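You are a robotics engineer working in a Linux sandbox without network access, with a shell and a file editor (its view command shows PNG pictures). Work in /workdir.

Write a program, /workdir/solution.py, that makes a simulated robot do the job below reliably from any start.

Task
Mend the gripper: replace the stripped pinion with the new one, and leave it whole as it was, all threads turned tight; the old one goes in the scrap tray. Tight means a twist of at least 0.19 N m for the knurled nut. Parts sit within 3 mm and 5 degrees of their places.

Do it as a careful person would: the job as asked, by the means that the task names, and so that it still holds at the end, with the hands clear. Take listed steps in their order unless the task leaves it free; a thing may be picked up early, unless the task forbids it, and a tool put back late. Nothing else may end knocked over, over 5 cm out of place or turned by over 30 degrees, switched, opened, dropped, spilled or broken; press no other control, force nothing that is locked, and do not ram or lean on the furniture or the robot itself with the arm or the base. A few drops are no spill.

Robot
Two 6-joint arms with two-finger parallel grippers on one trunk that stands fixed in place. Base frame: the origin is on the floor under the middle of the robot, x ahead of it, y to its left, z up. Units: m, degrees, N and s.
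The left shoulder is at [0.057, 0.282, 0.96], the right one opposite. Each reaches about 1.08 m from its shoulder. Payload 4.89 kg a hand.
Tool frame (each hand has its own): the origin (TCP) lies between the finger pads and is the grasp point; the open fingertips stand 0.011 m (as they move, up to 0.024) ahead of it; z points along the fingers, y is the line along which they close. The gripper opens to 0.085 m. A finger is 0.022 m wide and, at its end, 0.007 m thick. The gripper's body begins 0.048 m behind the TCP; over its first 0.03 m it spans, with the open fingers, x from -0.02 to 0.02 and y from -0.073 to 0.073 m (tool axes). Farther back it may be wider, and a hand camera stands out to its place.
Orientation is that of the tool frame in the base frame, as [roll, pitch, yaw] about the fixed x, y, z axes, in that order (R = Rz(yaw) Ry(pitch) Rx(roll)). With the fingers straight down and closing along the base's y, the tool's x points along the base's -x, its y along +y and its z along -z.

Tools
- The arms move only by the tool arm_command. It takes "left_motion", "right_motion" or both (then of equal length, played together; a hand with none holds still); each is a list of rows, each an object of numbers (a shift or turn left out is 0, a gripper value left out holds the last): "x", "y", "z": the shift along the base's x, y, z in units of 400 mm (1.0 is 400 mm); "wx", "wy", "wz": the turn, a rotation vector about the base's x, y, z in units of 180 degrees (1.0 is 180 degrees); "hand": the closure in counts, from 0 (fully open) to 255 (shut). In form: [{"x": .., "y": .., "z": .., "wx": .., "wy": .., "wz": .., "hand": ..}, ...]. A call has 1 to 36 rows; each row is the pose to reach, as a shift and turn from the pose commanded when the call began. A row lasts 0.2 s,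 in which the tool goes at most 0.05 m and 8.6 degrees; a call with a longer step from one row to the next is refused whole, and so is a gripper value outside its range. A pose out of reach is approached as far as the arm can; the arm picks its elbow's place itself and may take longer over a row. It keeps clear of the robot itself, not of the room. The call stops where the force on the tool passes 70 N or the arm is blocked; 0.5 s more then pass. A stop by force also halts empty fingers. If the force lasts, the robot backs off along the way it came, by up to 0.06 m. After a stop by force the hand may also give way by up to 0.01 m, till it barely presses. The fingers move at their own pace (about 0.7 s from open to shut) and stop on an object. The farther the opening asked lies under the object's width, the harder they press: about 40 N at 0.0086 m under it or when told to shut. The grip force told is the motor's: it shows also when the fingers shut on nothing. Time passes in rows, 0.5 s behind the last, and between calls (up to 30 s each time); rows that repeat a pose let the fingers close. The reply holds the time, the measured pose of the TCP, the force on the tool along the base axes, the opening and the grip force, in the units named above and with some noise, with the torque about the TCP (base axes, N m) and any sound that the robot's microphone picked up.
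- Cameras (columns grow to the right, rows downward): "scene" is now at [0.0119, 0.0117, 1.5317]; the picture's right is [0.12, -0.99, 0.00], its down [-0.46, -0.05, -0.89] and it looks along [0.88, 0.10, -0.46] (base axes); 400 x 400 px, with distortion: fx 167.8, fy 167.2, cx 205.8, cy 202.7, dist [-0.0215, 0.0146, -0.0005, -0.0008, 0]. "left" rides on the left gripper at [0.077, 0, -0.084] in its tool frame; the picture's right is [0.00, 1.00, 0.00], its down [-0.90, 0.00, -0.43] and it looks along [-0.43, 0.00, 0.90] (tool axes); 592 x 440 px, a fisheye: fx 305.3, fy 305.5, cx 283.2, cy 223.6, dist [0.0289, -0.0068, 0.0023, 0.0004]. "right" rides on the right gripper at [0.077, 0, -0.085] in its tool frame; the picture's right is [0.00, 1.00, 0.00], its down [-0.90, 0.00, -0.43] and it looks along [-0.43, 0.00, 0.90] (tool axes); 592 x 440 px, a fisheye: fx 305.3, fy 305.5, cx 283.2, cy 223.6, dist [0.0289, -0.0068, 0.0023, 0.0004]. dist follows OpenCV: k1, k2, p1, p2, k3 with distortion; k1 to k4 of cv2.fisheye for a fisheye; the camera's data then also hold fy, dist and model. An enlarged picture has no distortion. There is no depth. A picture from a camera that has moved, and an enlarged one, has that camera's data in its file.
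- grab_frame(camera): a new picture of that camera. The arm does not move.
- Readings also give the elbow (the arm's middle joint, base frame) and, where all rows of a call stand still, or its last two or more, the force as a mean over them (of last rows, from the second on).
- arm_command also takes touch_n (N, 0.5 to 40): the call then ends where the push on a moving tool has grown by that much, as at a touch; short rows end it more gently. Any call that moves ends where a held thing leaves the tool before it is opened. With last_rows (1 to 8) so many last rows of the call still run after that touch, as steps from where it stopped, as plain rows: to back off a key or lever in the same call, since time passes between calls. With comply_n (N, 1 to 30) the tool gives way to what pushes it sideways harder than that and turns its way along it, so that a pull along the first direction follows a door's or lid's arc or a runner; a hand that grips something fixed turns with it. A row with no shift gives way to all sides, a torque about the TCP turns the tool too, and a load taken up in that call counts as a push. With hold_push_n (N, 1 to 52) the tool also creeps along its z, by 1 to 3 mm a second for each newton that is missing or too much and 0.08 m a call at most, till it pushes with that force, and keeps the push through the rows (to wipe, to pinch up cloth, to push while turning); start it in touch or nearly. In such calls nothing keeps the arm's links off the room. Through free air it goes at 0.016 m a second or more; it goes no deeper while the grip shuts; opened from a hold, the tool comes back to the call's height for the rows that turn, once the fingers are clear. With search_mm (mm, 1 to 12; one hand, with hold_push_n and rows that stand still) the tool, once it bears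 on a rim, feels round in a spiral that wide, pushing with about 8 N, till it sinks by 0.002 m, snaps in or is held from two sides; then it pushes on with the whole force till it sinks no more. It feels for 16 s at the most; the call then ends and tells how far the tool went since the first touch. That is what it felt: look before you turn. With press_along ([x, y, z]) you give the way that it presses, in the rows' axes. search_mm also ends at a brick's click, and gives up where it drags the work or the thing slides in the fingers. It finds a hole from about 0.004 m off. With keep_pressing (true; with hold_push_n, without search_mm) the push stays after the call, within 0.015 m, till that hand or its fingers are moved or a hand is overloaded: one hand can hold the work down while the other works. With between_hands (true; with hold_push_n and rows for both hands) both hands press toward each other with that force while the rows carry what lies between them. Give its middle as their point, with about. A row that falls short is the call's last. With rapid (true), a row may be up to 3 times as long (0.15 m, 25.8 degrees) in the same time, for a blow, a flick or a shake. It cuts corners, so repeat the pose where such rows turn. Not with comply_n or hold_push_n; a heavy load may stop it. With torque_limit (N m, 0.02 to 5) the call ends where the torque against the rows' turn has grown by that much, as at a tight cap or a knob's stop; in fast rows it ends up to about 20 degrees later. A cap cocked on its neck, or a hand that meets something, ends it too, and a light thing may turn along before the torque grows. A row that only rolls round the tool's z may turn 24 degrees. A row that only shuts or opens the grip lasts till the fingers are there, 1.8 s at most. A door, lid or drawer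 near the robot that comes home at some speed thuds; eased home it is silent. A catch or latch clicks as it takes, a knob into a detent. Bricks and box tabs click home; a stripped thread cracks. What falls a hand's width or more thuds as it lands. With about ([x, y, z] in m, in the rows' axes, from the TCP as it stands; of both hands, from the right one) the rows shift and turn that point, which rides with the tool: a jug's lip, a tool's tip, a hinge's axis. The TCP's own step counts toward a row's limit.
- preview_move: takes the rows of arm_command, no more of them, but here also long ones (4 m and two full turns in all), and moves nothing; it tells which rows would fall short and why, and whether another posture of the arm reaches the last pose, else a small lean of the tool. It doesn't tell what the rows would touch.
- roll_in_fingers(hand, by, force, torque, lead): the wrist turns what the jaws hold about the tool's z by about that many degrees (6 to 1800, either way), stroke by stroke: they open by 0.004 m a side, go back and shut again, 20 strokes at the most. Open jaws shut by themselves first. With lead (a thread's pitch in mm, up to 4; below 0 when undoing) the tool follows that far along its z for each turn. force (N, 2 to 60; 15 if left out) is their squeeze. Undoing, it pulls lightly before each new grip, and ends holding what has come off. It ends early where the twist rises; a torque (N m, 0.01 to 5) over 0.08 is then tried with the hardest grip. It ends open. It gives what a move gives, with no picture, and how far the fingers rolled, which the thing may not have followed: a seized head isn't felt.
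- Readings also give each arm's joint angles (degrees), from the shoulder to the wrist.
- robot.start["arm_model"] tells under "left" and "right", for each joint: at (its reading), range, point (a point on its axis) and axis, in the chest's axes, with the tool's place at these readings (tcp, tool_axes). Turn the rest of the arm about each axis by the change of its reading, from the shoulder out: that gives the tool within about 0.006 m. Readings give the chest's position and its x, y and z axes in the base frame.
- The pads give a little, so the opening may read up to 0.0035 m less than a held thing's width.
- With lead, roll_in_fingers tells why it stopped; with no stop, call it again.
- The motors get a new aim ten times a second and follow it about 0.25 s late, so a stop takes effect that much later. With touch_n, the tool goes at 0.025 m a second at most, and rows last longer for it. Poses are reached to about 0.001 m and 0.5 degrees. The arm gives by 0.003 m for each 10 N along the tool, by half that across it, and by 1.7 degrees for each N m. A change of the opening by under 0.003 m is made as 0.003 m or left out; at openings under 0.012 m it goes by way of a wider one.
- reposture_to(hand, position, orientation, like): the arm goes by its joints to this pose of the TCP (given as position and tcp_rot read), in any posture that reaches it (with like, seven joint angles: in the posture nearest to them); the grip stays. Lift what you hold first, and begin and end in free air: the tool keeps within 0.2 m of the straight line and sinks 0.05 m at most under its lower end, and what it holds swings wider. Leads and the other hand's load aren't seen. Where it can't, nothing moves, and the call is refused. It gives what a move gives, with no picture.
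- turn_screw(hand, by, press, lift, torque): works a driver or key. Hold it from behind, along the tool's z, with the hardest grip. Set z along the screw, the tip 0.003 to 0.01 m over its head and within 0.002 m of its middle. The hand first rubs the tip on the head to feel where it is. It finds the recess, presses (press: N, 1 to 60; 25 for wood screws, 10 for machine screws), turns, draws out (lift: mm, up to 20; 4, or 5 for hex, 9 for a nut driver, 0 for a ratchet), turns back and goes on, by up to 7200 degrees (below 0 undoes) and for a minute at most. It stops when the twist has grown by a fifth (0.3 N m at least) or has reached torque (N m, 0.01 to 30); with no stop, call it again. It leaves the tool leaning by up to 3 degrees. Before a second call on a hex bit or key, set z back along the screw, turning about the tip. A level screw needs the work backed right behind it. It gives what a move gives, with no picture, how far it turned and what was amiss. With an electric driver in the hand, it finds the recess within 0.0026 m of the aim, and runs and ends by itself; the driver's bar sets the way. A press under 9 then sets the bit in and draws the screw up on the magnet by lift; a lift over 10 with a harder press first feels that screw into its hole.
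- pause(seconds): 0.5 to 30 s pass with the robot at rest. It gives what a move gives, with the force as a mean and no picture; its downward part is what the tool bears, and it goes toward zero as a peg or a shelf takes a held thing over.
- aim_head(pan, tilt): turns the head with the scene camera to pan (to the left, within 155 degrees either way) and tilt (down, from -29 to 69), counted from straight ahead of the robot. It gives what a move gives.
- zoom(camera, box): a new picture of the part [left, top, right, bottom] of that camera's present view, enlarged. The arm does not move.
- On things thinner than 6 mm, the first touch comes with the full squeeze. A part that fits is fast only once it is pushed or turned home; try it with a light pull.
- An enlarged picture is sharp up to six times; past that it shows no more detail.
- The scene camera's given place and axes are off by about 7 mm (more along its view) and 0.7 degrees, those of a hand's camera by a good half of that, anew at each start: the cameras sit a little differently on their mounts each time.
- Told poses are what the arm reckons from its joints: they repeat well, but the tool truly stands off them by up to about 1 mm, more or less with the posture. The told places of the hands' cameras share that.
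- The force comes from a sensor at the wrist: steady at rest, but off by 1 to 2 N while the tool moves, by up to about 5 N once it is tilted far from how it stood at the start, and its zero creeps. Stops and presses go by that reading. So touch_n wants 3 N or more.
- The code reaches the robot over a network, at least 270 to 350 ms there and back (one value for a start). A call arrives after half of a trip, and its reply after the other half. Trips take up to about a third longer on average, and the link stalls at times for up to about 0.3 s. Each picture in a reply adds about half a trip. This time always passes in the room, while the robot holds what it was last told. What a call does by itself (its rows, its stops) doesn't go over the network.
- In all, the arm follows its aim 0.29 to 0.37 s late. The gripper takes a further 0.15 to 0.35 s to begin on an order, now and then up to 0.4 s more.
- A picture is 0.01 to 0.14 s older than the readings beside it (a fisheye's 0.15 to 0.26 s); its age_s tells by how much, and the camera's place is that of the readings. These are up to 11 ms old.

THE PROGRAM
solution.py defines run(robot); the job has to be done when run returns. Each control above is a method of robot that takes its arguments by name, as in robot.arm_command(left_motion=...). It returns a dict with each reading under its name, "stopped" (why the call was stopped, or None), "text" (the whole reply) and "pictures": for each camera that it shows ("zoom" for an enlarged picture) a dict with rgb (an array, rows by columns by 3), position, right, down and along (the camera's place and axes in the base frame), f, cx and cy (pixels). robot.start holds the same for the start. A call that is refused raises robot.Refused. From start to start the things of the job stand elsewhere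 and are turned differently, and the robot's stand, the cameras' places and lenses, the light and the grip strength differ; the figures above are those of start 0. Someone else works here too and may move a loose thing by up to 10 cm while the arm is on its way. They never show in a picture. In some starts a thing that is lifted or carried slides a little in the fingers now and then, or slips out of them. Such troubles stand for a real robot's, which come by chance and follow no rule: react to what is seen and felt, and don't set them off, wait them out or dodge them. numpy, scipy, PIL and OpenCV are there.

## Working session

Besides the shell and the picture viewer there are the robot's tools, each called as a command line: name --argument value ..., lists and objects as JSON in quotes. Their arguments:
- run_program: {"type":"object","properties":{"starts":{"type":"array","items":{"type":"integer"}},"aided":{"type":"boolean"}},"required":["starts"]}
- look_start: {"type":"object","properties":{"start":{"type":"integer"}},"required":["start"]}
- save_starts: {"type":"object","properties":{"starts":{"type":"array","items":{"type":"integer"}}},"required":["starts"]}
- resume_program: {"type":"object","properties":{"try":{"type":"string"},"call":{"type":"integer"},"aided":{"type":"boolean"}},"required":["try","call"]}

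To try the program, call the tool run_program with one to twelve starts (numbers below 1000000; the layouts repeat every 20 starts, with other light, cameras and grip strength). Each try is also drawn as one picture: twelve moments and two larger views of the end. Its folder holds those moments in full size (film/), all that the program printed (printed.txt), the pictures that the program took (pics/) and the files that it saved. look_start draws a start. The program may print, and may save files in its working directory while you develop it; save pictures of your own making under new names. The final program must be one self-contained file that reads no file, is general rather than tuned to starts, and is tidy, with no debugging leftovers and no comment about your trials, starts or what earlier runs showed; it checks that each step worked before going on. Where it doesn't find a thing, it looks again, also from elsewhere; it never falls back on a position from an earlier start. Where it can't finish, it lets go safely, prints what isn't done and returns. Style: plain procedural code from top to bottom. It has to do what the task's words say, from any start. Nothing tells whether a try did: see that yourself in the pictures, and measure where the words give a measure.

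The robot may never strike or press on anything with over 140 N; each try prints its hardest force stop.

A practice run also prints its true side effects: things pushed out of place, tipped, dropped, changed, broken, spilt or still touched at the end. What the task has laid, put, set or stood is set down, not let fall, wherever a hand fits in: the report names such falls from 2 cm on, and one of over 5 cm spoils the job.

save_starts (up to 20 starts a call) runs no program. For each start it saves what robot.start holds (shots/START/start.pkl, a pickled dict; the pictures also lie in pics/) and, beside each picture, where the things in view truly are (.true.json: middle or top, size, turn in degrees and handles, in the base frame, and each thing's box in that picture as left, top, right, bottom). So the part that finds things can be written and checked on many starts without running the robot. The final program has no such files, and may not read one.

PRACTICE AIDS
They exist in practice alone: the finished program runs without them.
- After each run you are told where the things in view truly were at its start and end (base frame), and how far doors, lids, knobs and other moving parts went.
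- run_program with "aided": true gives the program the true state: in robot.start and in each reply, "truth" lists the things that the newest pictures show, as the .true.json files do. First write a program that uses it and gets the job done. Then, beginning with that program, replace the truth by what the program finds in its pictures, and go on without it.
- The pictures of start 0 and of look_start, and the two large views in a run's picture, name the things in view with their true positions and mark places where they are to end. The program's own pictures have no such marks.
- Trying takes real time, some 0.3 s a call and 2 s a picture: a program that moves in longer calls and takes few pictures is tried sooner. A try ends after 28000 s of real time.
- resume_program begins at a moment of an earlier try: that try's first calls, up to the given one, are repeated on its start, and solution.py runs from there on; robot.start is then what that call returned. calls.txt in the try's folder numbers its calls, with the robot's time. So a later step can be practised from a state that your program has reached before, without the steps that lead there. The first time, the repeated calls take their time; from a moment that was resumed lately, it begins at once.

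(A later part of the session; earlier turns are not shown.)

```bash
cd /workdir && cat dev/src/4_*.py dev/src/5_*.py
```

```text
# ---------------------------------------------------------------- moving the working hand

def reading(name):
    return np.array(job["reply"][job["hand"] + "_" + name])


def measured_pose():
    axes = Rotation.from_euler("xyz", reading("tcp_rot"), degrees=True).as_matrix() @ FLIP
    return 1000 * reading("position") - FINGERTIP * axes[:, 2], axes


def opening():
    return 1000 * float(reading("grip_width"))


def wrist_angle():
    """The last joint's angle, signed so that it grows as the hand turns anticlockwise seen from above."""
    return job["side"] * reading("joint angles")[6]


def call(control, **arguments):
    try:
        return getattr(job["robot"], control)(**arguments)
    except job["robot"].Refused as refusal:
        raise Mishap(f"the robot refused a call ({refusal})") from refusal


def use_hand(side):
    job["side"], job["hand"] = side, "left" if side > 0 else "right"
    job["tip"], job["axes"] = measured_pose()


def play(rows, **limits):
    """Run rows of (fingertip place, turn since the call began, opening); returns whether one of the limits ended them."""
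    motion = []
    for tip, spin, width in rows:
        axes = turn(spin) @ job["axes"]
        shift = tip - job["tip"] + FINGERTIP * (axes[:, 2] - job["axes"][:, 2])
        row = dict(zip(("x", "y", "z", "wx", "wy", "wz"), np.r_[shift / 400, spin / 180].tolist()))
        if width is not None:
            row["hand"] = int(np.clip(round((87.2 - width) / 0.3466), 0, 255))
        motion.append(row)
    job["reply"] = call("arm_command", **{job["hand"] + "_motion": motion}, **limits)
    stopped = job["reply"]["stopped"]
    short = np.linalg.norm(measured_pose()[0] - tip) > 8
    job["tip"], job["axes"] = measured_pose() if stopped or short else (tip, axes)
    if job["held"] and (opening() < job["least"] - 0.5 or "left the tool" in (stopped or "")):
        name = let_go()
        raise Mishap(f"the {name} slipped out of the fingers")
    if stopped and not limits or short and not stopped:
        raise Mishap(stopped or "the arm fell short of its aim")
    return bool(stopped)


def shares(count, hold):
    count = int(np.clip(np.ceil(count), 1, 32))
    return [k / count for k in range(1, count + 1)] + [1.0] * hold


def roll(angle, rise=0.0, before=None, after=None, step=23.5, hold=0, **limits):
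    """Turn the hand anticlockwise about its own axis, with the fingers set to an opening before and after."""
    axis = job["axes"][:, 2]
    rows = [(job["tip"] + share * rise * axis, share * angle * axis, None) for share in shares(abs(angle) / step, hold)]
    if before is not None:
        rows.insert(0, (job["tip"], 0 * axis, before))
    if after is not None:
        rows.append((*rows[-1][:2], after))
    return play(rows, **limits)


def move(tip, axes=None, width=None, step=40, hold=0, **limits):
    """Move the fingertips in a straight line, turning the hand the way that keeps the wrist within its range."""
    spin = np.zeros(3)
    if axes is not None:
        heading = wrist_angle() - job["side"] * reading("joint angles")[0]
        swing = yaw_of(axes) - heading - wrap(yaw_of(job["axes"]) - heading)
        if abs(swing) > 110:
            roll(swing)
        spin = Rotation.from_matrix(axes @ job["axes"].T).as_rotvec(degrees=True)
    way = tip - job["tip"]
    count = max(np.linalg.norm(way) / step, np.linalg.norm(spin) / 8)
    return play([(job["tip"] + share * way, share * spin, width) for share in shares(count, hold)], **limits)


def set_fingers(width, hold=0):
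    play([(job["tip"], np.zeros(3), width)] * (1 + hold))


def from_shoulder(place):
    return np.array([place[0] - 60, place[1] - 420 * job["side"], place[2] - 960])


def bearing(place):
    x, y, _ = from_shoulder(place)
    return np.degrees(np.arctan2(y, x))


def reaches(tip, axes):
    """Whether the arm takes this pose with its elbow still a little bent."""
    wrist = from_shoulder(tip + (FINGERTIP + 242) * axes[:, 2])
    angle = np.arctan2(wrist[1], wrist[0]) + job["side"] * np.arcsin(134 / np.hypot(*wrist[:2]))
    ahead = np.array([np.cos(angle), np.sin(angle), 0])
    link = np.cross(axes[:, 2], np.cross(UP, ahead))
    wrist = wrist + 100 * link / np.linalg.norm(link)
    return (wrist @ ahead) ** 2 + wrist[2] ** 2 < 425 ** 2 + 392 ** 2 + 2 * 425 * 392 * np.cos(np.radians(14))


def leaning(tip, axes):
    """The axes, leant towards the shoulder by as little as lets the arm reach tip."""
    pivot = rz(bearing(tip))[:, 1]
    for lean in np.arange(0, 45, 0.5):
        if reaches(tip, turn(-lean * pivot) @ axes):
            return turn(-lean * pivot) @ axes
    raise Mishap("a place is out of reach")


def at_height(place, height):
    return np.array([place[0], place[1], job["table"] + height])


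def rise():
    if job["tip"][2] < job["table"] + CLEAR - 1:
        tip = at_height(job["tip"], CLEAR)
        move(tip, None if reaches(tip, job["axes"]) else leaning(tip, job["axes"]), step=30)
    if tilt_of(job["axes"]) > 20:
        move(job["tip"], leaning(job["tip"], rz(yaw_of(job["axes"]))))


def travel(tip, axes, width=None):
    """Go to a pose by way of a height at which the hand and its load clear the model, and come to rest there."""
    rise()
    if tip[2] < job["table"] + CLEAR - 1:
        above = at_height(tip, CLEAR)
        move(above, leaning(above, axes), width)
    move(tip, leaning(tip, axes), width, hold=1)


def step_aside():
    rise()
    move(np.array([450.0, 480.0 * job["side"], job["table"] + 340]), LEVEL, hold=1)


# ---------------------------------------------------------------- finding things

def zoom(camera, middle, half):
    left, top = int(middle[0] - half), int(middle[1] - half)
    box = [left, top, left + int(2 * half), top + int(2 * half)]
    picture = call("zoom", camera=camera, box=box)["pictures"]["zoom"]
    tip, axes = measured_pose()
    return {"rgb": picture["rgb"], "cache": {}, "told f": picture["f"], "f": picture["f"],
            "centre": np.array([picture["cx"], picture["cy"]]), "eye": 1000 * np.array(picture["position"]),
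            "axes": np.array([picture["right"], picture["down"], picture["along"]]),
            "tip": tip, "hand": axes, "width": opening(),
            "load": np.array(PARTS[job["held"]]["size"]) / 2 + 3 if job["held"] else (0, 0)}


def look(point, radius):
    """An enlarged picture, from the working hand's camera, of what lies within about radius of a point."""
    tip, axes = measured_pose()
    sight = CAMERA_AXES @ ((point - tip) @ axes - CAMERA_PLACE - job["mount"][:3])
    aside = np.hypot(*sight[:2]) + 1e-6
    camera = job["robot"].start["pictures"][job["hand"]]
    size = np.array(camera["rgb"].shape[1::-1])
    middle = [camera["cx"], camera["cy"]] + camera["f"] * np.arctan2(aside, sight[2]) * sight[:2] / aside
    half = np.clip(camera["f"] * radius / np.linalg.norm(sight), 49, size.min() / 2 - 1)
    return mounted(zoom(job["hand"], np.clip(middle, half, size - half), half), job["mount"])


def tones(view, points):
    """Log red/green, log blue/green and log brightness where a grid of points falls in the picture; nan where unseen."""
    rgb = sample(blurred(view), pixels(view, points))
    hidden = (rgb.sum(2) == 0) | behind_hand(view, points.reshape(-1, 3)).reshape(points.shape[:2])
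    logs = np.log(np.dstack([rgb, rgb.mean(2)]) + 6)
    return np.where(hidden[..., None], np.nan, logs[..., [0, 2, 3]] - logs[..., [1]] * [1, 1, 0])


def likeness(view, points, colour):
    """How well the picture shows a colour at a grid of points: 1 at best, 0.5 at the edge of its range."""
    middle, spread = COLOURS[colour]
    distance = (((tones(view, points) - job["table tone"] - middle) / spread) ** 2).sum(2)
    return np.nan_to_num(1 / (1 + distance ** 2 / 2))


def on_model(points):
    place, axes = job["model"]
    return place + np.asarray(points, float) @ axes.T


def part_box(name, place):
    half = np.array(PARTS[name]["size"]) * [0.5, 0.5, 0]
    return np.array([place - half, place + half + PARTS[name]["size"][2] * UP])


def model_boxes(without=None):
    fitted = [part_box(name, PARTS[name]["seat"]) for name in job["fitted"] if name != without]
    return np.array([*BLOCK_BOXES, *fitted])


def model_shape(view, place, axes, extra=()):
    """The model's edges as it is built up now, less those that it hides from this view."""
    edges = [BLOCK, *extra] + [put(NUT, PARTS[name]["seat"]) for name in job["fitted"] if "nut" in name]
    edges = np.concatenate(edges if "bracket" in job["fitted"] else edges + [POSTS])
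    eye = (view["eye"] - place) @ axes
    crossings = (model_boxes()[:, :, None] - edges[:, 0]) / (eye - edges[:, 0] + 1e-9)
    enter, leave = crossings.min(1).max(2), crossings.max(1).min(2)
    return edges[~((enter < leave) & (enter * np.linalg.norm(eye) > 2)).any(0)]


def scan_for_model(view, places, yaws, radius):
    """The likeliest rough poses of the model near some places, the best first, each as score, place and axes."""
    extra = [put(PLATE, 77 * UP)] if "bracket" in job["fitted"] else []
    results = [spot(view, model_shape(view, place, LEVEL, extra)[::2], [(place, rz(yaw)) for yaw in yaws], radius)
               for place in places]
    return sorted(results, key=lambda result: -result[0])


def head_guesses():
    """Rough places of the model, as the head's camera sees it from one direction after another."""
    camera = job["robot"].start["pictures"]["scene"]
    for pan, tilt in ((0, 42), (0, 47), (20, 42), (-20, 42)):
        call("aim_head", pan=pan, tilt=tilt)
        view = zoom("scene", (camera["cx"], camera["cy"]), 0.37 * camera["f"])
        middle = on_plane(view, np.array(view["rgb"].shape[1::-1]) / 2, job["table"] * UP)
        places = middle + grid(np.arange(-200, 151, 50), np.arange(-250, 251, 50)).reshape(-1, 3)
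        for score, place, axes in scan_for_model(view, places, (-15, 0, 15), 28):
            red, blue, _ = tones(view, place + grid((-10, 0, 10), (-8, 0, 8), 83) @ axes.T).mean((0, 1))
            if score > 0.2 and red > 0.1 and blue < -0.5:
                yield place
                break


def see_model(view, place, axes, radius):
    """Fit the model near a pose and, if it is there, remember that pose."""
    poses = [(place, axes @ rz(yaw)) for yaw in (-2, -1, 0, 1, 2)]
    place, axes, quality = locate(view, model_shape(view, place, axes), poses, radius)
    if quality > 0.5:
        job["model"] = place, axes
    return quality > 0.5


def overview(place):
    travel(at_height(place, 230) - [50, 0, 0], LEVEL)
    return look(at_height(place, 40), 1000)


def view_model(tip_on_model, yaw, tilt=LEVEL):
    """Hover over a point of the model, turned by yaw against it, and measure afresh where the model stands."""
    for attempt in range(3):
        travel(at_height(on_model(tip_on_model), CLEAR), job["model"][1] @ rz(yaw) @ tilt)
        if see_model(look(on_model(50 * UP), 85), *job["model"], 5 + 10 * attempt):
            return
        place, axes = job["model"]
        places = place + grid(np.arange(-120, 121, 40), np.arange(-120, 121, 40)).reshape(-1, 3)
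        score, place, axes = scan_for_model(overview(place), places, yaw_of(axes) + np.arange(-30, 31, 5), 22)[0]
        if score > 0.2:
            job["model"] = place, axes
    raise Mishap("the model can't be made out")


def hand_points(width):
    """Points on the undersides of the fingers, their linkage, the gripper's body and its camera."""
    finger = [grid(np.linspace(-reach, reach, 5), width / 2 + np.linspace(0, out, count), z)
              for reach, out, count, z in ((11, 7, 2, 0), (11, 13, 3, 6), (14, 15, 4, 30), (18, 35, 6, 40))]
    body = [grid(np.linspace(-20, 20, 7), np.linspace(0, 73, 12), 70),
            grid(np.linspace(-100, 38, 20), np.linspace(0, 30, 5), 92)]
    half = np.concatenate([points.reshape(-1, 3) for points in finger + body])
    return np.concatenate([half, half * [1, -1, 1]])


def clearance(tip, axes, width, name):
    """The hand's least distance from the model and from the loose parts other than the named one."""
    points = tip + hand_points(width) @ axes.T
    groups = [(*job["model"], model_boxes(name))]
    groups += [(*pose, part_box(other, 0 * UP)[None]) for other, pose in job["loose"].items() if other != name]
    gaps = []
    for place, frame, boxes in groups:
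        local = ((points - place) @ frame)[:, None]
        outside = np.maximum(boxes[:, 0] - local, local - boxes[:, 1])
        gaps.append((np.linalg.norm(np.maximum(outside, 0), axis=2) + np.minimum(outside.max(2), 0)).min())
    return min(gaps)


def free_spots(view, colour, wish, width, stretch=0, yaw=0, height=0):
    """Places on a surface of one colour with room for a disc that is stretched along yaw, the nearest to wish first."""
    points = on_model(grid(np.arange(-220, 81, 2), np.arange(-330, 331, 2), height))
    free = cv2.medianBlur((likeness(view, points, colour) > 0.3).astype(np.uint8), 5)
    for place in job["blocked"] + [place for place, _ in job["loose"].values()]:
        free[np.linalg.norm(points - place, axis=2) < 17] = 0
    steps = np.arange(-80, 81, 2)
    x, y, _ = np.moveaxis(grid(steps, steps) @ rz(yaw), 2, 0)
    footprint = np.hypot(np.maximum(np.abs(x) - stretch / 2, 0), y) <= width / 2
    places = points[cv2.erode(free, footprint.astype(np.uint8), borderValue=0) > 0]
    return places[np.argsort(np.linalg.norm(places - wish, axis=1))]


def patches(views, name, near):
    """Points on the table or on the model where most views show a patch of the part's colour and size, the likeliest first."""
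    length, width, height = PARTS[name]["size"]
    layers = np.array([grid(np.arange(-220, 141, 2), np.arange(-480, 481, 2), height / 2 + z) for z in range(0, 91, 10)])
    merit = np.zeros(layers.shape[:3], np.float32)
    for k, layer in enumerate(layers):
        like = np.median([likeness(view, on_model(layer), PARTS[name]["colour"]) for view in views], axis=0)
        merit[k] = gaussian_filter(like, (length + width) / 16) - 1.5 * gaussian_filter(like, (length + width) / 4)
    merit[1:] *= (np.abs(layers[1:, ..., :2]) < np.array([45, 55]) + length / 2).all(3)
    peaks = (merit == maximum_filter(merit, (7, 11, 11))) & (merit > 0.06)
    points = on_model(layers[peaks])
    ranks = np.linalg.norm((points - near)[:, :2], axis=1) / 1000 - merit[peaks]
    if name not in job["loose"]:  # the spare is looked for in its tray first
        ranks -= [any(lies_in(view, point, "green") for view in views) for point in points]
    return [point for point in points[np.argsort(ranks)] if not taken(name, point)]


def lies_in(view, place, tray_colour):
    return likeness(view, at_height(place, 4) + ring(22, 0)[None, :, 0], tray_colour).mean() > 0.25


def judge(views, name, near):
    """The part's likeliest pose near a point, scored by both its edges and its colour."""
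    score, middle, axes = any_pose(views, name, near, job["table"] + floor_under(views[1], near))
    inside = [middle + 0.75 * (outline(name, view, middle, axes)[None, :, 0] - middle) for view in views]
    colour = np.mean([likeness(view, points, PARTS[name]["colour"]).mean() for view, points in zip(views, inside)])
    if name == "bracket" and tilt_of(axes) < 8 and abs(middle[2] - job["table"] - 13.5) < 2.5:
        middle, axes = middle - 7 * UP, axes @ FLIP  # its plate is this high only when it stands on its flanges
    return score * colour, middle, axes


def floor_under(view, place):
    """The height of what a part stands on: a tray's floor or the table."""
    return 4 if lies_in(view, place, "red") or lies_in(view, place, "green") else 0
```

```bash
cd /workdir && cat dev/src/6_*.py
```

```text
# ---------------------------------------------------------------- picking up and putting down

def seat_of(name):
    return on_model(PARTS[name]["seat"]), job["model"][1]


def held_pose():
    offset, axes = job["grasp"]
    return job["tip"] + job["axes"] @ offset, job["axes"] @ axes


def hand_for(place, axes):
    """The hand's pose that brings the held part to a pose."""
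    hand = axes @ job["grasp"][1].T
    return place - hand @ job["grasp"][0], hand


def grasp_tilt():
    """The lean of the hand that keeps the held part level."""
    return rz(yaw_of(job["grasp"][1])) @ job["grasp"][1].T


def let_go():
    """Note that the held part is now loose, where the hand had it; returns its name."""
    name, job["held"] = job["held"], None
    job["loose"][name] = held_pose()
    return name


def spins(name):
    """The turns that have to be tried to recognise a part."""
    return {"bracket": np.arange(-90, 90, 2), "pinion": np.arange(-12, 13, 3)}.get(name.split()[-1], [0])


def usable(name, poses, width):
    """Those poses that the arm reaches with the hand clear of known things, the roomy ones first and none like an earlier one."""
    rooms = [(clearance(tip, hand, width + 11, name), tip, hand) for tip, hand in poses
             if -160 <= yaw_of(hand) * job["side"] <= 130 and reaches(tip, hand)]
    chosen = []
    for room, tip, hand in sorted(rooms, key=lambda entry: -min(entry[0] // 2, 2)):
        if room > 0 and all(np.linalg.norm((tip - other)[:2]) > 4 or abs(hand[:, 1] @ axes[:, 1]) < 0.9 for other, axes in chosen):
            chosen.append((tip, hand))
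    if not chosen:
        raise Mishap(f"there is no room to grip the {name}")
    return chosen


def slides(name):
    """How far beside its middle a part may be gripped when something is in the way."""
    return (0, 36, -36) if name == "bracket" else (0, 5, -5)


def grips(name, place, axes):
    """The hand's poses for gripping an upright part, leaning as far as the errand needs."""
    part = PARTS[name]
    tip = place + part["grip"] * UP
    goals = [tip + 15 * UP] + [at_height(seat_of(name)[0], part["peg"] + part["grip"] + 6)] * (name != "old pinion")
    lean = max(tilt_of(leaning(goal, LEVEL)) for goal in goals)
    if name == "bracket":
        yaws = wrap(yaw_of(axes), 180) + np.array([0, 180])
    else:
        yaws = (bearing(tip) if lean > 0.1 else yaw_of(job["model"][1])) + np.array(sorted(range(-180, 180, 15), key=abs))
    hands = [rz(yaw) @ ry(-lean * np.sign(np.cos(np.radians(yaw - bearing(tip))))) for yaw in yaws]
    return usable(name, [(tip + slide_by * rz(yaw_of(hand))[:, 0] + 11 * abs(hand[2, 0]) * UP, hand)
                         for slide_by in slides(name) for hand in hands], part["width"])


def has_colour(view, name, place):
    top = place + ring(0.38 * PARTS[name]["width"], PARTS[name]["size"][2] * (name != "bracket"))[None, :, 0]
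    return likeness(view, top, PARTS[name]["colour"]).mean() > 0.12


def taken(name, point):
    """Whether another part of the same colour is known to lie at a point."""
    poses = {**{other: seat_of(other) for other in job["fitted"]}, **job["loose"]}
    for other, (place, axes) in poses.items():
        if other != name and PARTS[other]["colour"] == PARTS[name]["colour"]:
            size = np.array(PARTS[other]["size"])
            if (np.abs((point - place) @ axes - size * UP / 2) < size / 2 + [4, 4, 14]).all():
                return True
    return False


def inspect(name, place, axes):
    """Look from close by for the part standing near a place on the table, and note its pose if it is there."""
    part = PARTS[name]
    tip, hand = grips(name, place, axes)[0]
    travel(at_height(tip, CLEAR), hand, part["width"] + 11)
    if clearance(tip + 40 * UP, hand, 50, name) > 5:
        move(tip + 40 * UP, hand, step=10, hold=1, touch_n=8)
    view = look(place + part["size"][2] / 2 * UP, part["size"][0] / 2 + 28)
    place = at_height(place, floor_under(view, place))
    poses = [(place, rz(yaw_of(axes) + spin)) for spin in spins(name)]
    place, axes, quality = locate(view, part["shape"], poses, 16)
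    if quality < 0.6 or not has_colour(view, name, place) or taken(name, place + 6 * UP):
        return False
    job["loose"][name] = place, axes
    return True


def seat_yaw(name):
    """The hand's heading against the model at which it fits between the posts and the jaws."""
    return -90 * job["side"] if name == "collar" or "pinion" in name else 0


def seen_on_peg(name):
    """Look from above whether the part is on its peg, and note it as fitted or as loose there if it is."""
    part = PARTS[name]
    job["loose"].pop(name, None)
    job["fitted"].add(name)
    view_model(part["seat"], seat_yaw(name))
    job["fitted"].discard(name)
    seat, axes = job["loose"][name] = seat_of(name)
    view = look(seat + 12 * UP, part["size"][0] / 2 + 18)
    turns = spins(name) if "pinion" in name else (-1, 0, 1)
    poses = [(seat + height * UP, axes @ rz(spin)) for height in np.arange(0, 14, 1.5) for spin in turns]
    place, axes, quality = locate(view, part["shape"], poses, 1.2)
    if quality < 0.5 or not has_colour(view, name, place):
        return False
    job["loose"][name] = np.r_[seat[:2], place[2]], axes
    if place[2] < seat[2] + 4 or "nut" in name:
        del job["loose"][name]
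        job["fitted"].add(name)
    return True


def squeeze(name, width, slack=0):
    """Shut the fingers on a part that may be narrower by slack; returns whether nothing else is between them."""
    job["width"], job["least"] = width, width - slack - 2.5
    set_fingers(job["least"] - 3, hold=1)
    if opening() < job["least"]:
        raise Mishap(f"the fingers missed the {name}")
    return opening() < width + 2


def straddle(name, poses, width, slack=0):
    """Grip a part in the first of some poses at which the fingers meet nothing else."""
    for count, (tip, hand) in enumerate(poses[:9]):
        if count or np.linalg.norm((tip - job["tip"])[:2]) > 25 or abs(yaw_of(hand @ job["axes"].T)) > 20:
            travel(at_height(tip, CLEAR), hand, width + 11)
        if not move(tip + 22 * UP, hand, width + 11, step=10, touch_n=8):
            move(tip, step=5, hold=1, touch_n=7)
        if job["tip"][2] < tip[2] + 2:
            if squeeze(name, width, slack):
                return
            set_fingers(width + 11)
    raise Mishap(f"something keeps the fingers from the {name}")


def pick_up(name):
    """Grip a part that is on the model or stands where it was last seen, and lift it clear."""
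    part = PARTS[name]
    if name in job["fitted"]:
        view_model(part["seat"], seat_yaw(name))
        place, axes = job["loose"][name] = seat_of(name)
        job["fitted"].discard(name)
        straddle(name, [(place + part["grip"] * UP, axes @ rz(seat_yaw(name)))], part["width"])
    else:
        place, axes = job["loose"][name]
        straddle(name, grips(name, place, axes), part["width"], slack=4 * (name == "bracket"))
    take_hold(name, place, axes if name in ("bracket", "new pinion") else rz(yaw_of(job["axes"])))
    if abs(job["grasp"][0][0]) > 15:
        raise Mishap(f"the {name} could only be gripped by its end")


def take_hold(name, place, axes):
    """Note that the fingers now hold a part that has this pose, and lift it clear."""
    job["grasp"] = (place - job["tip"]) @ job["axes"], job["axes"].T @ axes
    job["held"] = name
    job["loose"].pop(name, None)
    job["fitted"].discard(name)
    lift()


def lift():
    """Draw the held part straight up, gently for as long as it may be on a peg, and let it go if it is stuck."""
    place = held_pose()[0]
    if place[2] > job["table"] + 30:
        free = job["table"] + PARTS[job["held"]]["peg"] + 3 - place[2]
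        start = job["tip"]
        if move(start + max(free, 8) * UP, step=4, touch_n=9):
            move(start, step=3, touch_n=15)
            raise Mishap(f"the {let_go()} is stuck")
    rise()


def check_grasp():
    """Measure how the held part lies in the fingers; returns whether that is near enough to how it was gripped."""
    name, part = job["held"], PARTS[job["held"]]
    view = look(held_pose()[0] + part["size"][2] / 2 * UP, part["size"][0] / 2 + 12)
    offset, relative = job["grasp"]
    place, axes = view["tip"] + view["hand"] @ offset, view["hand"] @ relative
    if name == "bracket":  # it alone is long enough to show how far it has slid down
        poses = [(place - sunk * UP, axes @ rz(spin)) for sunk in range(7) for spin in (-1, 0, 1)]
        seen, seen_axes, quality = locate(view, BRACKET, poses, 2, sink=1, tilt=2)
    else:
        poses = [(place, axes @ rz(spin)) for spin in spins(name)]
        seen, seen_axes, quality = locate(view, part["shape"], poses, 4, tilt=2)
    if quality < 0.5 or np.linalg.norm((seen - place)[:2]) > 2 or tilt_of(axes.T @ seen_axes) > 5:
        return False
    spin = yaw_of(axes.T @ seen_axes) * (name in ("bracket", "new pinion"))
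    job["grasp"] = offset + (seen - place) * [0.5, 0.5, 1] @ view["hand"], relative @ rz(spin)
    return True


def set_down(place, hand):
    """Lower the held part till it rests on the surface at a place, let go and withdraw."""
    name = job["held"]
    tip = place - hand @ job["grasp"][0]
    travel(at_height(tip, CLEAR), hand)
    if not move(tip + 4 * UP, hand, step=10, touch_n=5):
        move(tip - 5 * UP, step=1.5, hold=1, touch_n=3)
    if job["tip"][2] > tip[2] + 8:
        job["blocked"].append(place)
        raise Mishap(f"something lies where the {name} was to go")
    let_go()
    job["loose"][name] = place, rz(yaw_of(job["loose"][name][1]))
    set_fingers(job["width"] + 11)
    move(job["tip"] + (70 if tilt_of(hand) > 45 else 25) * hand[:, 2], step=12)


def park(name):
    """Put the held part down on a free piece of table in front of the model."""
    wish = on_model([*PARKING[name], 0])
    tilt = grasp_tilt()
    steep = tilt_of(tilt) > 15
    above = at_height(on_model([-60, PARKING[name][1] / 2, 0]), CLEAR + 40 * steep)
    travel(above, job["model"][1] @ (LEVEL if steep else tilt))
    view = look(wish, 1000)
    if steep and tilt[0, 2] > 0:  # these headings keep the forearm off the table
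        yaws = (-150,) if name == "bracket" else (-150, 120)
    else:
        yaws = (0, -90, 90) if name == "bracket" else (0,)
    stretch = 68 * (name == "bracket")
    for spare, yaw in product((40, 30, 20), job["side"] * np.array(yaws)):
        hand = job["model"][1] @ rz(yaw) @ tilt
        for place in free_spots(view, "table", wish, job["width"] + spare, stretch, yaw)[:600:3]:
            tip = place - hand @ job["grasp"][0]
            if reaches(tip, hand) and clearance(tip, hand, job["width"] + 11, name) > spare / 4:
                return set_down(place, hand)
    raise Mishap(f"there is no free place for the {name}")


def seen_in_scrap(name):
    place, axes = job["loose"][name]
    return inspect(name, place, axes) and lies_in(look(place, 45), job["loose"][name][0], "red")


def scrap(name):
    """Set the held part down in the red tray and see that it lies there."""
    for shift in (130, -130, 0):
        travel(at_height(on_model([-50, shift, 0]), CLEAR + 40), LEVEL)
        places = free_spots(look(on_model([0, 1.4 * shift, 0]), 1000), "red", on_model([-100, 0, 0]), 66, height=4)
        if len(places):
            place = (places[0] + places.mean(0)) / 2
            set_down(place, leaning(place + 35 * UP, rz(bearing(place))))
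            if not seen_in_scrap(name):
                raise Mishap(f"the {name} doesn't lie in the scrap tray")
            return
    raise Mishap("the scrap tray can't be found")


# ---------------------------------------------------------------- parts that have fallen or been moved

def examine(name, near):
    """Look at a point from three sides for the part in any attitude; returns a score, its middle and its axes."""
    above = at_height(near, CLEAR + 10)
    above[0] = min(above[0], job["model"][0][0] + 40)  # the leaflet stands behind the model
    views = []
    for yaw in (-90, 0, 90):
        travel(above, job["model"][1] @ rz(yaw * job["side"]), 60)
        views.append(look(near, PARTS[name]["size"][0] / 2 + 22))
    score, middle, axes = judge(views, name, near)
    vain_tries = sum(np.linalg.norm(middle - point) < 10 for point in job["tried"])
    return 0 if taken(name, middle) else score * 0.7 ** vain_tries, middle, axes


def righting(name, axes, hand):
    """The hand's tilt that would level a part gripped like this, and the nearest to it that the table allows."""
    top = axes[:, 2] @ hand
    wanted = wrap(np.degrees(np.arctan2(-top[0], top[2])) - 60) + 60
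    return wanted, np.clip(wanted, -30, 75 if name == "bracket" else 55)


def askew_grips(name, middle, axes):
    """The hand's poses for gripping a part in any attitude, those from which it can be righted best first."""
    waist = middle + {"nut": 3, "pinion": -5.5}.get(name.split()[-1], 0) * axes[:, 2]
    if name == "bracket":
        yaws = np.degrees(np.arctan2(-axes[0, 1], axes[1, 1])) + np.array([0, 180])
    elif 20 < tilt_of(axes) < 160:
        yaws = np.degrees(np.arctan2(axes[1, 2], axes[0, 2])) + np.array([0, 180])
    else:
        yaws = bearing(middle) + np.array(sorted(range(-180, 180, 15), key=abs))
    hands = [rz(yaw) @ ry(lean) for lean in (0, -30, 25) for yaw in yaws]
    hands.sort(key=lambda hand: abs(np.subtract(*righting(name, axes, hand))) // 20)
    poses = []
    for depth, slide_by, hand in product((6, 2), slides(name), hands):
        tip = waist - depth * hand[:, 2] + (slide_by + 14 * hand[2, 0] * (waist[2] < job["table"] + 6)) * hand[:, 0]
        poses.append((tip + max(job["table"] + 2 + 11 * abs(hand[2, 0]) - tip[2], 0) * UP, hand))
    return usable(name, poses, PARTS[name]["size"][1])


def stand_up(name, middle, axes):
    """Move a part that lies askew or on the model to the table, as upright as one tilt of the hand gets it.

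    A bracket that lies on its back is stood on one end, past the vertical, so that it tips over the right way up.
    """
    size = np.array(PARTS[name]["size"])
    job["tried"].append(middle)
    straddle(name, askew_grips(name, middle, axes), size[1], slack=size[1] / 4)
    job["tried"].pop()
    frame = job["axes"] @ ry(-righting(name, axes, job["axes"])[1])
    hand = job["tip"] + hand_points(opening()) @ job["axes"].T
    below = min(((hand - middle) @ frame[:, 2]).min(), -np.abs(frame[:, 2] @ axes) @ size / 2)
    ahead = 40 * (name == "bracket" and tilt_of(axes) > 120)
    take_hold(name, middle + frame @ [ahead, 0, below], frame)
    park(name)


def search(name):
    """Look for the part round the model and then to either side of it; returns its middle and axes."""
    last = job["loose"].get(name, job["model"])[0]
    best = [0]
    for shifts in ((-120, 0, 120), (-200, -260, -320), (200, 260, 320)):
        views = [overview(on_model((-20, shift, 0))) for shift in shifts]
        for point in patches(views, name, last)[:4]:
            best = max(best, examine(name, point), key=lambda result: result[0])
            if best[0] > SURE:
                return best[1:]
    if best[0] < SURE / 2:
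        raise Mishap(f"the {name} can't be found")
    return best[1:]


def find(name):
    """Find a part that isn't known to be fitted: where it was last, on its peg or anywhere else, and stand it up if need be."""
    if name in job["loose"]:
        last, axes = job["loose"][name]
        if last[2] < job["table"] + 30:
            if inspect(name, last, axes):
                return
        elif np.linalg.norm((last - seat_of(name)[0])[:2]) < 25 and seen_on_peg(name):
            return
    for _ in range(5):
        middle, axes = search(name)
        place = middle - PARTS[name]["size"][2] / 2 * UP
        if tilt_of(axes) < 15 and place[2] < job["table"] + 9:
            if inspect(name, place, axes):
                return
            score, middle, axes = examine(name, middle)
            if score < SURE / 2:
                continue
        stand_up(name, middle, axes)
    raise Mishap(f"the {name} can't be stood upright")


# ---------------------------------------------------------------- fitting parts onto the block

def probe(place, axes):
    """Lower the held part slowly to a pose from just above it; returns how far short of it something holds the part up."""
    tip, hand = hand_for(place, axes)
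    tip = tip - [0.7, 0.7, 0] * (measured_pose()[0] - job["tip"])  # the arm tends to miss its aim the same way again
    move(tip + PROBE * UP, hand)
    move(tip, step=2, hold=2)
    return measured_pose()[0][2] - tip[2]


def line_up(name, yaw):
    """Hover over the part's seat and measure both the block and the grasp; returns the axes that the part is to have."""
    view_model(PARTS[name]["seat"], yaw, grasp_tilt())
    if not check_grasp() and job["attempt"] < 4:  # the last attempts go by feel alone
        raise Mishap(f"the {name} has shifted in the fingers")
    period = {"bracket": 180, "new pinion": TOOTH}.get(name, 1)
    return job["model"][1] @ rz(period * round((yaw + yaw_of(job["grasp"][1])) / period))


def onto_peg(name, axes):
    """Feel the held part onto its peg, trying to either side if it doesn't sink; returns the place that let it on."""
    seat, peg = seat_of(name)[0], PARTS[name]["peg"]
    move(*hand_for(at_height(seat, peg + 10), axes), step=20)
    move(*hand_for(at_height(seat, peg + 3), axes), step=3, hold=1, touch_n=5)
    for x, y in ((0, 0), (1.3, 0), (-1.3, 0), (0, 1.3), (0, -1.3), (2.6, 0), (-2.6, 0)):
        place = at_height(seat + rz(yaw_of(job["axes"])) @ [x, y, 0], peg + 2 - PROBE)
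        if probe(place, axes) < 2.2:
            return place
        move(job["tip"] + PROBE * UP)
    raise Mishap(f"the {name} doesn't go onto its peg")


def mesh_with_racks(place, axes):
    """Try the pinion on the racks, a little turned or shifted, till its teeth go between theirs.

    If the racks stand so that it can't take both, it is rocked on them, which draws them into step.
    """
    move(*hand_for(at_height(place, RACK_TOP + 3), axes), step=4, hold=1, touch_n=7)
    place = at_height(place, RACK_TOP + 2 - PROBE)
    for aside, spin in [*product((0, 0.5, -0.5), (0, 2, -2, 4, -4)), *product([0], (6, -6, 8, -8, 10, -10, 12, -12))]:
        if probe(place + aside * job["model"][1][:, 1], axes @ rz(spin)) < 1.8:
            return
        move(job["tip"] + PROBE * UP)
    for swing in (5, 10, 15, 15):
        probe(place, axes)
        turns = np.r_[swing * np.sin(np.linspace(0, 2 * np.pi, 31)), 0, 0]
        play([(hand_for(place, axes @ rz(spin))[0], spin * UP, None) for spin in turns])
        if measured_pose()[0][2] < job["tip"][2] + 1.8:
            return
    raise Mishap("the pinion doesn't mesh with the racks")


def fit_part(name):
    """Slide the held pinion, collar or bracket down to its seat, let go and see that it sits there."""
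    part = PARTS[name]
    axes = line_up(name, seat_yaw(name))
    place = onto_peg(name, axes)
    if name == "new pinion":
        mesh_with_racks(place, axes)
    home = job["tip"] + (seat_of(name)[0] - held_pose()[0])[2] * UP
    move(home + 2 * UP, step=3, touch_n=8)
    move(home - 1.5 * UP, step=2, hold=2)
    if measured_pose()[0][2] > home[2] + 2.5:
        raise Mishap(f"the {name} doesn't go home")
    let_go()
    set_fingers(part["width"] + 11)
    if not (seen_on_peg(name) and name in job["fitted"]):
        raise Mishap(f"the {name} doesn't sit in its place")
```

```bash
cd /workdir && cat dev/src/7_*.py dev/src/8_*.py; cat dev/wrap.py
```

```text
# ---------------------------------------------------------------- the knurled nuts

def nut_yaw(name):
    return bearing(seat_of(name)[0]) - yaw_of(job["model"][1])


def nut_grip(name, height, yaw=None):
    """The hand's pose with its axis through a nut and its fingertips at a height; it leans only if it has to."""
    stud = seat_of(name)[0]
    hand = leaning(at_height(stud, 103), job["model"][1] @ rz(nut_yaw(name) if yaw is None else yaw))
    dip = 19 * np.hypot(*hand[:2, 2])
    return at_height(stud, 95) + (height + dip - 95) * hand[:, 2], hand


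def feel_nut_top(name):
    """Press lightly on the nut's top with nearly shut fingers; returns how much higher it is than a seated nut's."""
    top = at_height(seat_of(name)[0], 97.6)
    hand = nut_grip(name, 97)[1]
    move(top + 14 * UP, hand, 14, step=20)
    move(top - 14 * UP, step=1.5, touch_n=4)
    move(job["tip"] - 2 * UP, hold=2)
    height = measured_pose()[0][2] - 7 * np.hypot(*hand[:2, 2]) - top[2]
    move(job["tip"] + 7 * UP)
    return height


def grip_deep(name, yaw):
    """Take the whole knurl in the hardest grip, which the bracket's flanges allow only near one heading of the hand."""
    move(*nut_grip(name, 93, yaw), 32, step=20)
    move(*nut_grip(name, 86.5, yaw), step=3, hold=1, touch_n=7)
    zero = reading("torque")[2]
    set_fingers(0, hold=1)
    if abs(opening() - PARTS[name]["width"]) > 2:
        job["fitted"].discard(name)
        job["loose"][name] = seat_of(name)
        raise Mishap(f"the fingers missed the {name}")
    return zero


def sweep(name, way, height, limit):
    """One stroke of the wrist with a light grip, upwards (1) or downwards (-1); returns whether it ended early."""
    tip = nut_grip(name, height)[0]
    if np.linalg.norm(np.cross(tip - job["tip"], job["axes"][:, 2])) > 0.3 or job["tip"][2] < job["table"] + 90:
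        move(tip, width=32)
    roll(-way * STROKE / 2 - wrist_angle(), rise=(tip - job["tip"]) @ job["axes"][:, 2])
    bite = 1.0 * (way < 0 and height > 93)
    if roll(way * STROKE, rise=way * STROKE / 360 - bite, before=22 - way / 2, after=32, torque_limit=limit):
        set_fingers(32)
        return True
    return False


def unscrew(name):
    """Break a nut loose, undo it with strokes of the wrist and lift it off its stud."""
    view_model(PARTS[name]["seat"], 0)
    move(*nut_grip(name, 106, -ARC), 32, step=20)
    for _ in range(2):
        grip_deep(name, -ARC)
        roll(2 * ARC, step=4, after=32)
    for stroke in range(11):
        if sweep(name, 1, 91.5 + min(stroke, 1), 0.3) or stroke < 6:
            continue
        tip, hand = nut_grip(name, THREAD_START + PARTS[name]["grip"])
        move(tip, hand)
        set_fingers(0, hold=2)
        slack = reading("mean force")[2]
        move(tip + 2.5 * UP, hold=2)
        pull = slack - reading("mean force")[2]
        move(tip)
        if pull < 2.5 and squeeze(name, PARTS[name]["width"]):
            return take_hold(name, at_height(seat_of(name)[0], THREAD_START), rz(yaw_of(hand)))
        set_fingers(32)
    raise Mishap(f"the {name} doesn't come off")


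def tighten(name):
    """Turn the nut on in small steps with the hardest grip; returns the twist that it has borne at least twice."""
    twists = [0.0, 0.0]
    for arc in range(4):
        zero = grip_deep(name, ARC)
        for _ in range(6):
            if twists[-2] < TIGHT + 0.1:
                roll(-ARC / 3, hold=1)
                twists = sorted(twists + [reading("torque")[2] - zero])
        set_fingers(32)
        if twists[-2] >= TIGHT + 0.1 or arc and twists[-2] < 0.1:
            break
    return twists[-2]


def screw_on(name):
    """Set the held nut on its stud, run it down with a light grip, tighten it and feel that it is down."""
    onto_peg(name, line_up(name, nut_yaw(name)))
    let_go()
    set_fingers(32)
    del job["loose"][name]
    job["fitted"].add(name)
    move(*nut_grip(name, 94))
    for stroke in range(12):
        snug = sweep(name, -1, 94 if stroke < 2 else 92, 0.08 if stroke > 4 else 0.15)
        if (snug and stroke > 4 or stroke > 7) and tighten(name) > TIGHT + 0.06:
            move(job["tip"] + 20 * UP)
            if feel_nut_top(name) > 1.5:
                raise Mishap(f"the {name} has bound above its seat")
            return
    raise Mishap(f"the {name} doesn't come tight")


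# ---------------------------------------------------------------- the job

def calibrate(views, place, axes):
    """Fit the camera's mount and the model's pose to views of the whole model; returns the share of edges that agree."""
    def scene(x):
        return [(mounted(view, x[:6]), put(WHOLE, place + [x[6], x[7], 0], axes @ rz(x[8]))) for view in views]

    unknowns, quality = fit(scene, np.r_[job["mount"], 0, 0, 0], [4, 4, 4, 0.5, 0.5, 0.7, 2, 2, 1])
    job["mount"] = unknowns[:6]
    job["model"] = place + [unknowns[6], unknowns[7], 0], axes @ rz(unknowns[8])
    return quality


def survey(guess):
    """Measure the model, the table's height and the hand camera's mount; returns whether the model is near guess."""
    job["mount"], job["table"] = np.zeros(6), TABLE
    guess = at_height(guess, 0)
    view = overview(guess)
    places = guess + grid((-25, 25), (-25, 25)).reshape(-1, 3)
    score, place, axes = scan_for_model(view, places, np.arange(-30, 31, 3), 27)[0]
    if score < 0.2:
        return False
    job["model"] = place, axes
    job["table tone"] = np.nanmedian(tones(view, on_model(grid(np.arange(-125, -70, 3), np.arange(-70, 71, 3)))), axis=(0, 1))
    views, sightings = [], []
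    for yaw in (0, 90, -90, -160):
        travel(at_height(place, 160) - [20, 0, 0], rz(yaw * job["side"]))
        view = look(place + 80 * UP, 75)
        sight = pixels(view, place + 85 * UP)
        poses = [(on_plane(view, sight, place + (85 + rise_by) * UP) - 85 * UP, axes @ rz(spin))
                 for rise_by in range(-14, 15, 2) for spin in ((-1, 0, 1) if views else (-3, -2, -1, 0, 1, 2, 3))]
        score, seen, axes = spot(view, WHOLE, poses, 14)
        if score < 0.3:
            return False
        views.append(view)
        sightings.append(seen - place)
    shifts = np.linalg.lstsq(np.vstack([np.c_[-view["hand"], LEVEL[:, :2]] for view in views]),
                             np.concatenate(sightings), rcond=None)[0]
    job["mount"][:3] = shifts[:3]
    if calibrate(views, place + [*shifts[3:], 0], axes) < 0.6:
        return False
    travel(*nut_grip("near nut", CLEAR))
    error = feel_nut_top("near nut")
    job["table"] += error
    job["mount"][2] += error
    set_fingers(36)
    job["model"] = job["model"][0] + error * UP, job["model"][1]
    move(*nut_grip("near nut", 92), step=4, hold=2, touch_n=7)
    return calibrate(views + [look(job["tip"], 28)], *job["model"]) > 0.6


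def recover():
    """After a mishap: put down what is still held, or open the fingers, and lift the hand clear."""
    if job["held"]:
        lift()
        park(job["held"])
    else:
        set_fingers(max(opening(), min(opening() + 11, 43)))
    rise()


def bring(name, destination):
    """Take a part and hand it to destination(name), beginning again after a mishap."""
    for attempt in range(7):
        job["attempt"] = attempt
        try:
            if attempt:
                recover()
            if name not in job["fitted"]:
                find(name)
            if name in job["fitted"] and destination is fit_part:
                return
            if name in job["fitted"] and "nut" in name:
                unscrew(name)
            else:
                pick_up(name)
            return destination(name)
        except Mishap as mishap:
            print(f"Trying again: {mishap}.")
    raise Mishap(f"the {name} couldn't be brought to its place")


def find_model():
    """Clear the head's view, find the model and choose the hand that will do the work."""
    for side in (1, -1):
        use_hand(side)
        step_aside()
    for guess in head_guesses():
        use_hand(1 if guess[1] > 25 else -1)
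        try:
            if survey(guess):
                return
        except Mishap as mishap:
            print(f"Looking again: {mishap}.")
        step_aside()
    raise Mishap("the model gripper can't be found")


def look_over():
    """A last look: the stripped pinion is still in the scrap tray and the model is whole."""
    if not seen_in_scrap("old pinion"):
        bring("old pinion", scrap)
    view_model((0, 0, 0), 0)
    if locate(look(on_model(85 * UP), 70), WHOLE, [job["model"]], 2)[2] < 0.5:
        raise Mishap("the model doesn't look whole")


def let_go_safely():
    """Park what is held or, failing that, lower it onto whatever is below, and open the fingers."""
    try:
        recover()
    except Mishap:
        if job["held"]:
            name = let_go()
            move(at_height(job["tip"], 2), step=5, touch_n=4)
            set_fingers(PARTS[name]["width"] + 11)


def run(robot):
    job.clear()
    job.update(robot=robot, reply=robot.start, table=TABLE, held=None, loose={}, blocked=[], tried=[],
               fitted=set(PARTS) - {"new pinion"})
    steps = [("take off", name, park) for name in ("near nut", "far nut", "bracket", "collar")]
    steps += [("scrap", "old pinion", scrap)]
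    steps += [("fit", name, fit_part) for name in ("new pinion", "collar", "bracket")]
    steps += [("screw on", name, screw_on) for name in ("far nut", "near nut")]
    try:
        try:
            find_model()
            while steps:
                bring(*steps[0][1:])
                del steps[0]
            look_over()
            print("The gripper is mended and the stripped pinion is in the scrap tray.")
        except Mishap as mishap:
            print(f"The job isn't done: {mishap}.")
            for verb, name, _ in steps:
                print(f"Still to do: {verb} the {name}.")
            let_go_safely()
        step_aside()
    except Mishap as mishap:
        print(f"The hand couldn't be drawn clear: {mishap}.")


# ======== development wrapper
import pickle as _pk, time as _tm, traceback as _tb, sys as _sy
_LOG = open('log.txt', 'w'); _N = [0]; _DEPTH = [0]; _T0 = _tm.time(); _TRUTH = {}
def _f(v):
    if isinstance(v, dict): return v.get('name', 'dict')
    if callable(v): return v.__name__
    if isinstance(v, np.ndarray):
        if v.shape == (3, 3): return 'R(%.1f,%.1f)' % (yaw_of(v), np.degrees(np.arccos(min(v[2, 2], 1))))
        return str(np.round(v, 2).tolist()).replace(' ', '') if v.size <= 11 else 'arr%s' % (v.shape,)
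    if isinstance(v, (tuple, list)): return '(' + ','.join(_f(e) for e in v[:4]) + (',..%d' % len(v) if len(v) > 4 else '') + ')'
    if isinstance(v, (float, np.floating)): return '%.3g' % v if abs(v) < 100 else '%.1f' % v
    return str(v)
def _log(*a):
    _LOG.write('%6.1f ' % job['reply']['clock'] + ' ' * _DEPTH[0] + ' '.join(str(e) for e in a) + '\n'); _LOG.flush()
def _tr(r):
    for t in r.get('truth') or []:
        if 'centre' in t and any(k in t['name'] for k in ('nut', 'pinion', 'collar', 'bracket', 'rack', 'body')):
            _log('   T', t['name'], [round(1000 * c) for c in t['centre']], 'yaw', t['yaw'], 'tilt', t['tilt'])
def _wrap(name, entry=True):
    fn = globals()[name]
    def inner(*a, **k):
        head = name + _f(a) + (str({x: _f(y) for x, y in k.items()}) if k else '')
        if entry: _log('>', head)
        _DEPTH[0] += 1
        try: r = fn(*a, **k)
        except Mishap as e:
            _DEPTH[0] -= 1; _log('!', name, e); raise
        _DEPTH[0] -= 1
        if r is not None or not entry: _log('<', name if entry else head, '=', _f(r))
        return r
    inner.__name__ = name
    globals()[name] = inner
_play = play
def play(rows, **k):
    try: return _play(rows, **k)
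    finally:
        r = job['reply']; h = job['hand']; p = measured_pose()
        extra = [l for l in r['text'].split('\n') if not l.startswith(('chest', 'head', 'left', 'right', 'clock', 'stopped'))]
        _log('.', _sy._getframe(2).f_code.co_name, len(rows), np.round(p[0], 1).tolist(), 'e', np.round(p[0] - rows[-1][0], 1).tolist(), _f(p[1]), 'j6 %.0f' % wrist_angle(), 'F', r.get(h + '_mean force', r.get(h + '_wrist_force')), 'Tz', r[h + '_torque'][2], 'w %.1f' % opening(), 'g', r[h + '_gripper_force'], (r['stopped'] or '')[:110], extra or '')
_zoom = zoom
def zoom(camera, middle, half):
    rb = job['robot']; z = rb.zoom; got = []
    class _R:
        start = rb.start; Refused = rb.Refused
        def zoom(self, **k): got.append(z(**k)); return got[0]
    job['robot'] = _R()
    try: v = _zoom(camera, middle, half)
    finally: job['robot'] = rb
    _N[0] += 1; f = _sy._getframe(1)
    while f.f_code.co_name in ('look', 'inner', 'overview'): f = f.f_back
    v['name'] = 'v%03d_%s' % (_N[0], f.f_code.co_name)
    cv2.imwrite(v['name'] + '.png', v['rgb'][:, :, ::-1])
    _pk.dump({**{k: x for k, x in v.items() if k not in ('rgb', 'cache')}, 'truth': got[0].get('truth'), 'camera': camera, 'job': {k: x for k, x in job.items() if k not in ('robot', 'reply')}}, open(v['name'] + '.pkl', 'wb'))
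    _log('LOOK', v['name']); _tr(got[0])
    return v
for _n in ('survey', 'bring', 'pick_up', 'find', 'inspect', 'park', 'scrap', 'set_down', 'fit_part', 'onto_peg', 'mesh_with_racks', 'unscrew', 'screw_on', 'tighten', 'recover', 'view_model', 'check_grasp', 'feel_nut_top', 'seen_on_peg', 'grip_deep', 'seen_in_scrap', 'examine', 'stand_up', 'search', 'straddle', 'look_over') + tuple(globals().get('_MORE', ())):
    if _n in globals(): _wrap(_n)
for _n in ('locate', 'scan_for_model', 'calibrate', 'usable', 'patches', 'free_spots', 'floor_under', 'probe', 'has_colour', 'judge'):
    if _n in globals(): _wrap(_n, False)
_run = run
def run(robot):
    try: _run(robot)
    except Exception:
        _log(_tb.format_exc()); print(_tb.format_exc()[-600:])
    _log('END mount', _f(job.get('mount')), 'table', job['table'], 'real', round(_tm.time() - _T0), 'cpu', round(_tm.process_time()))
```

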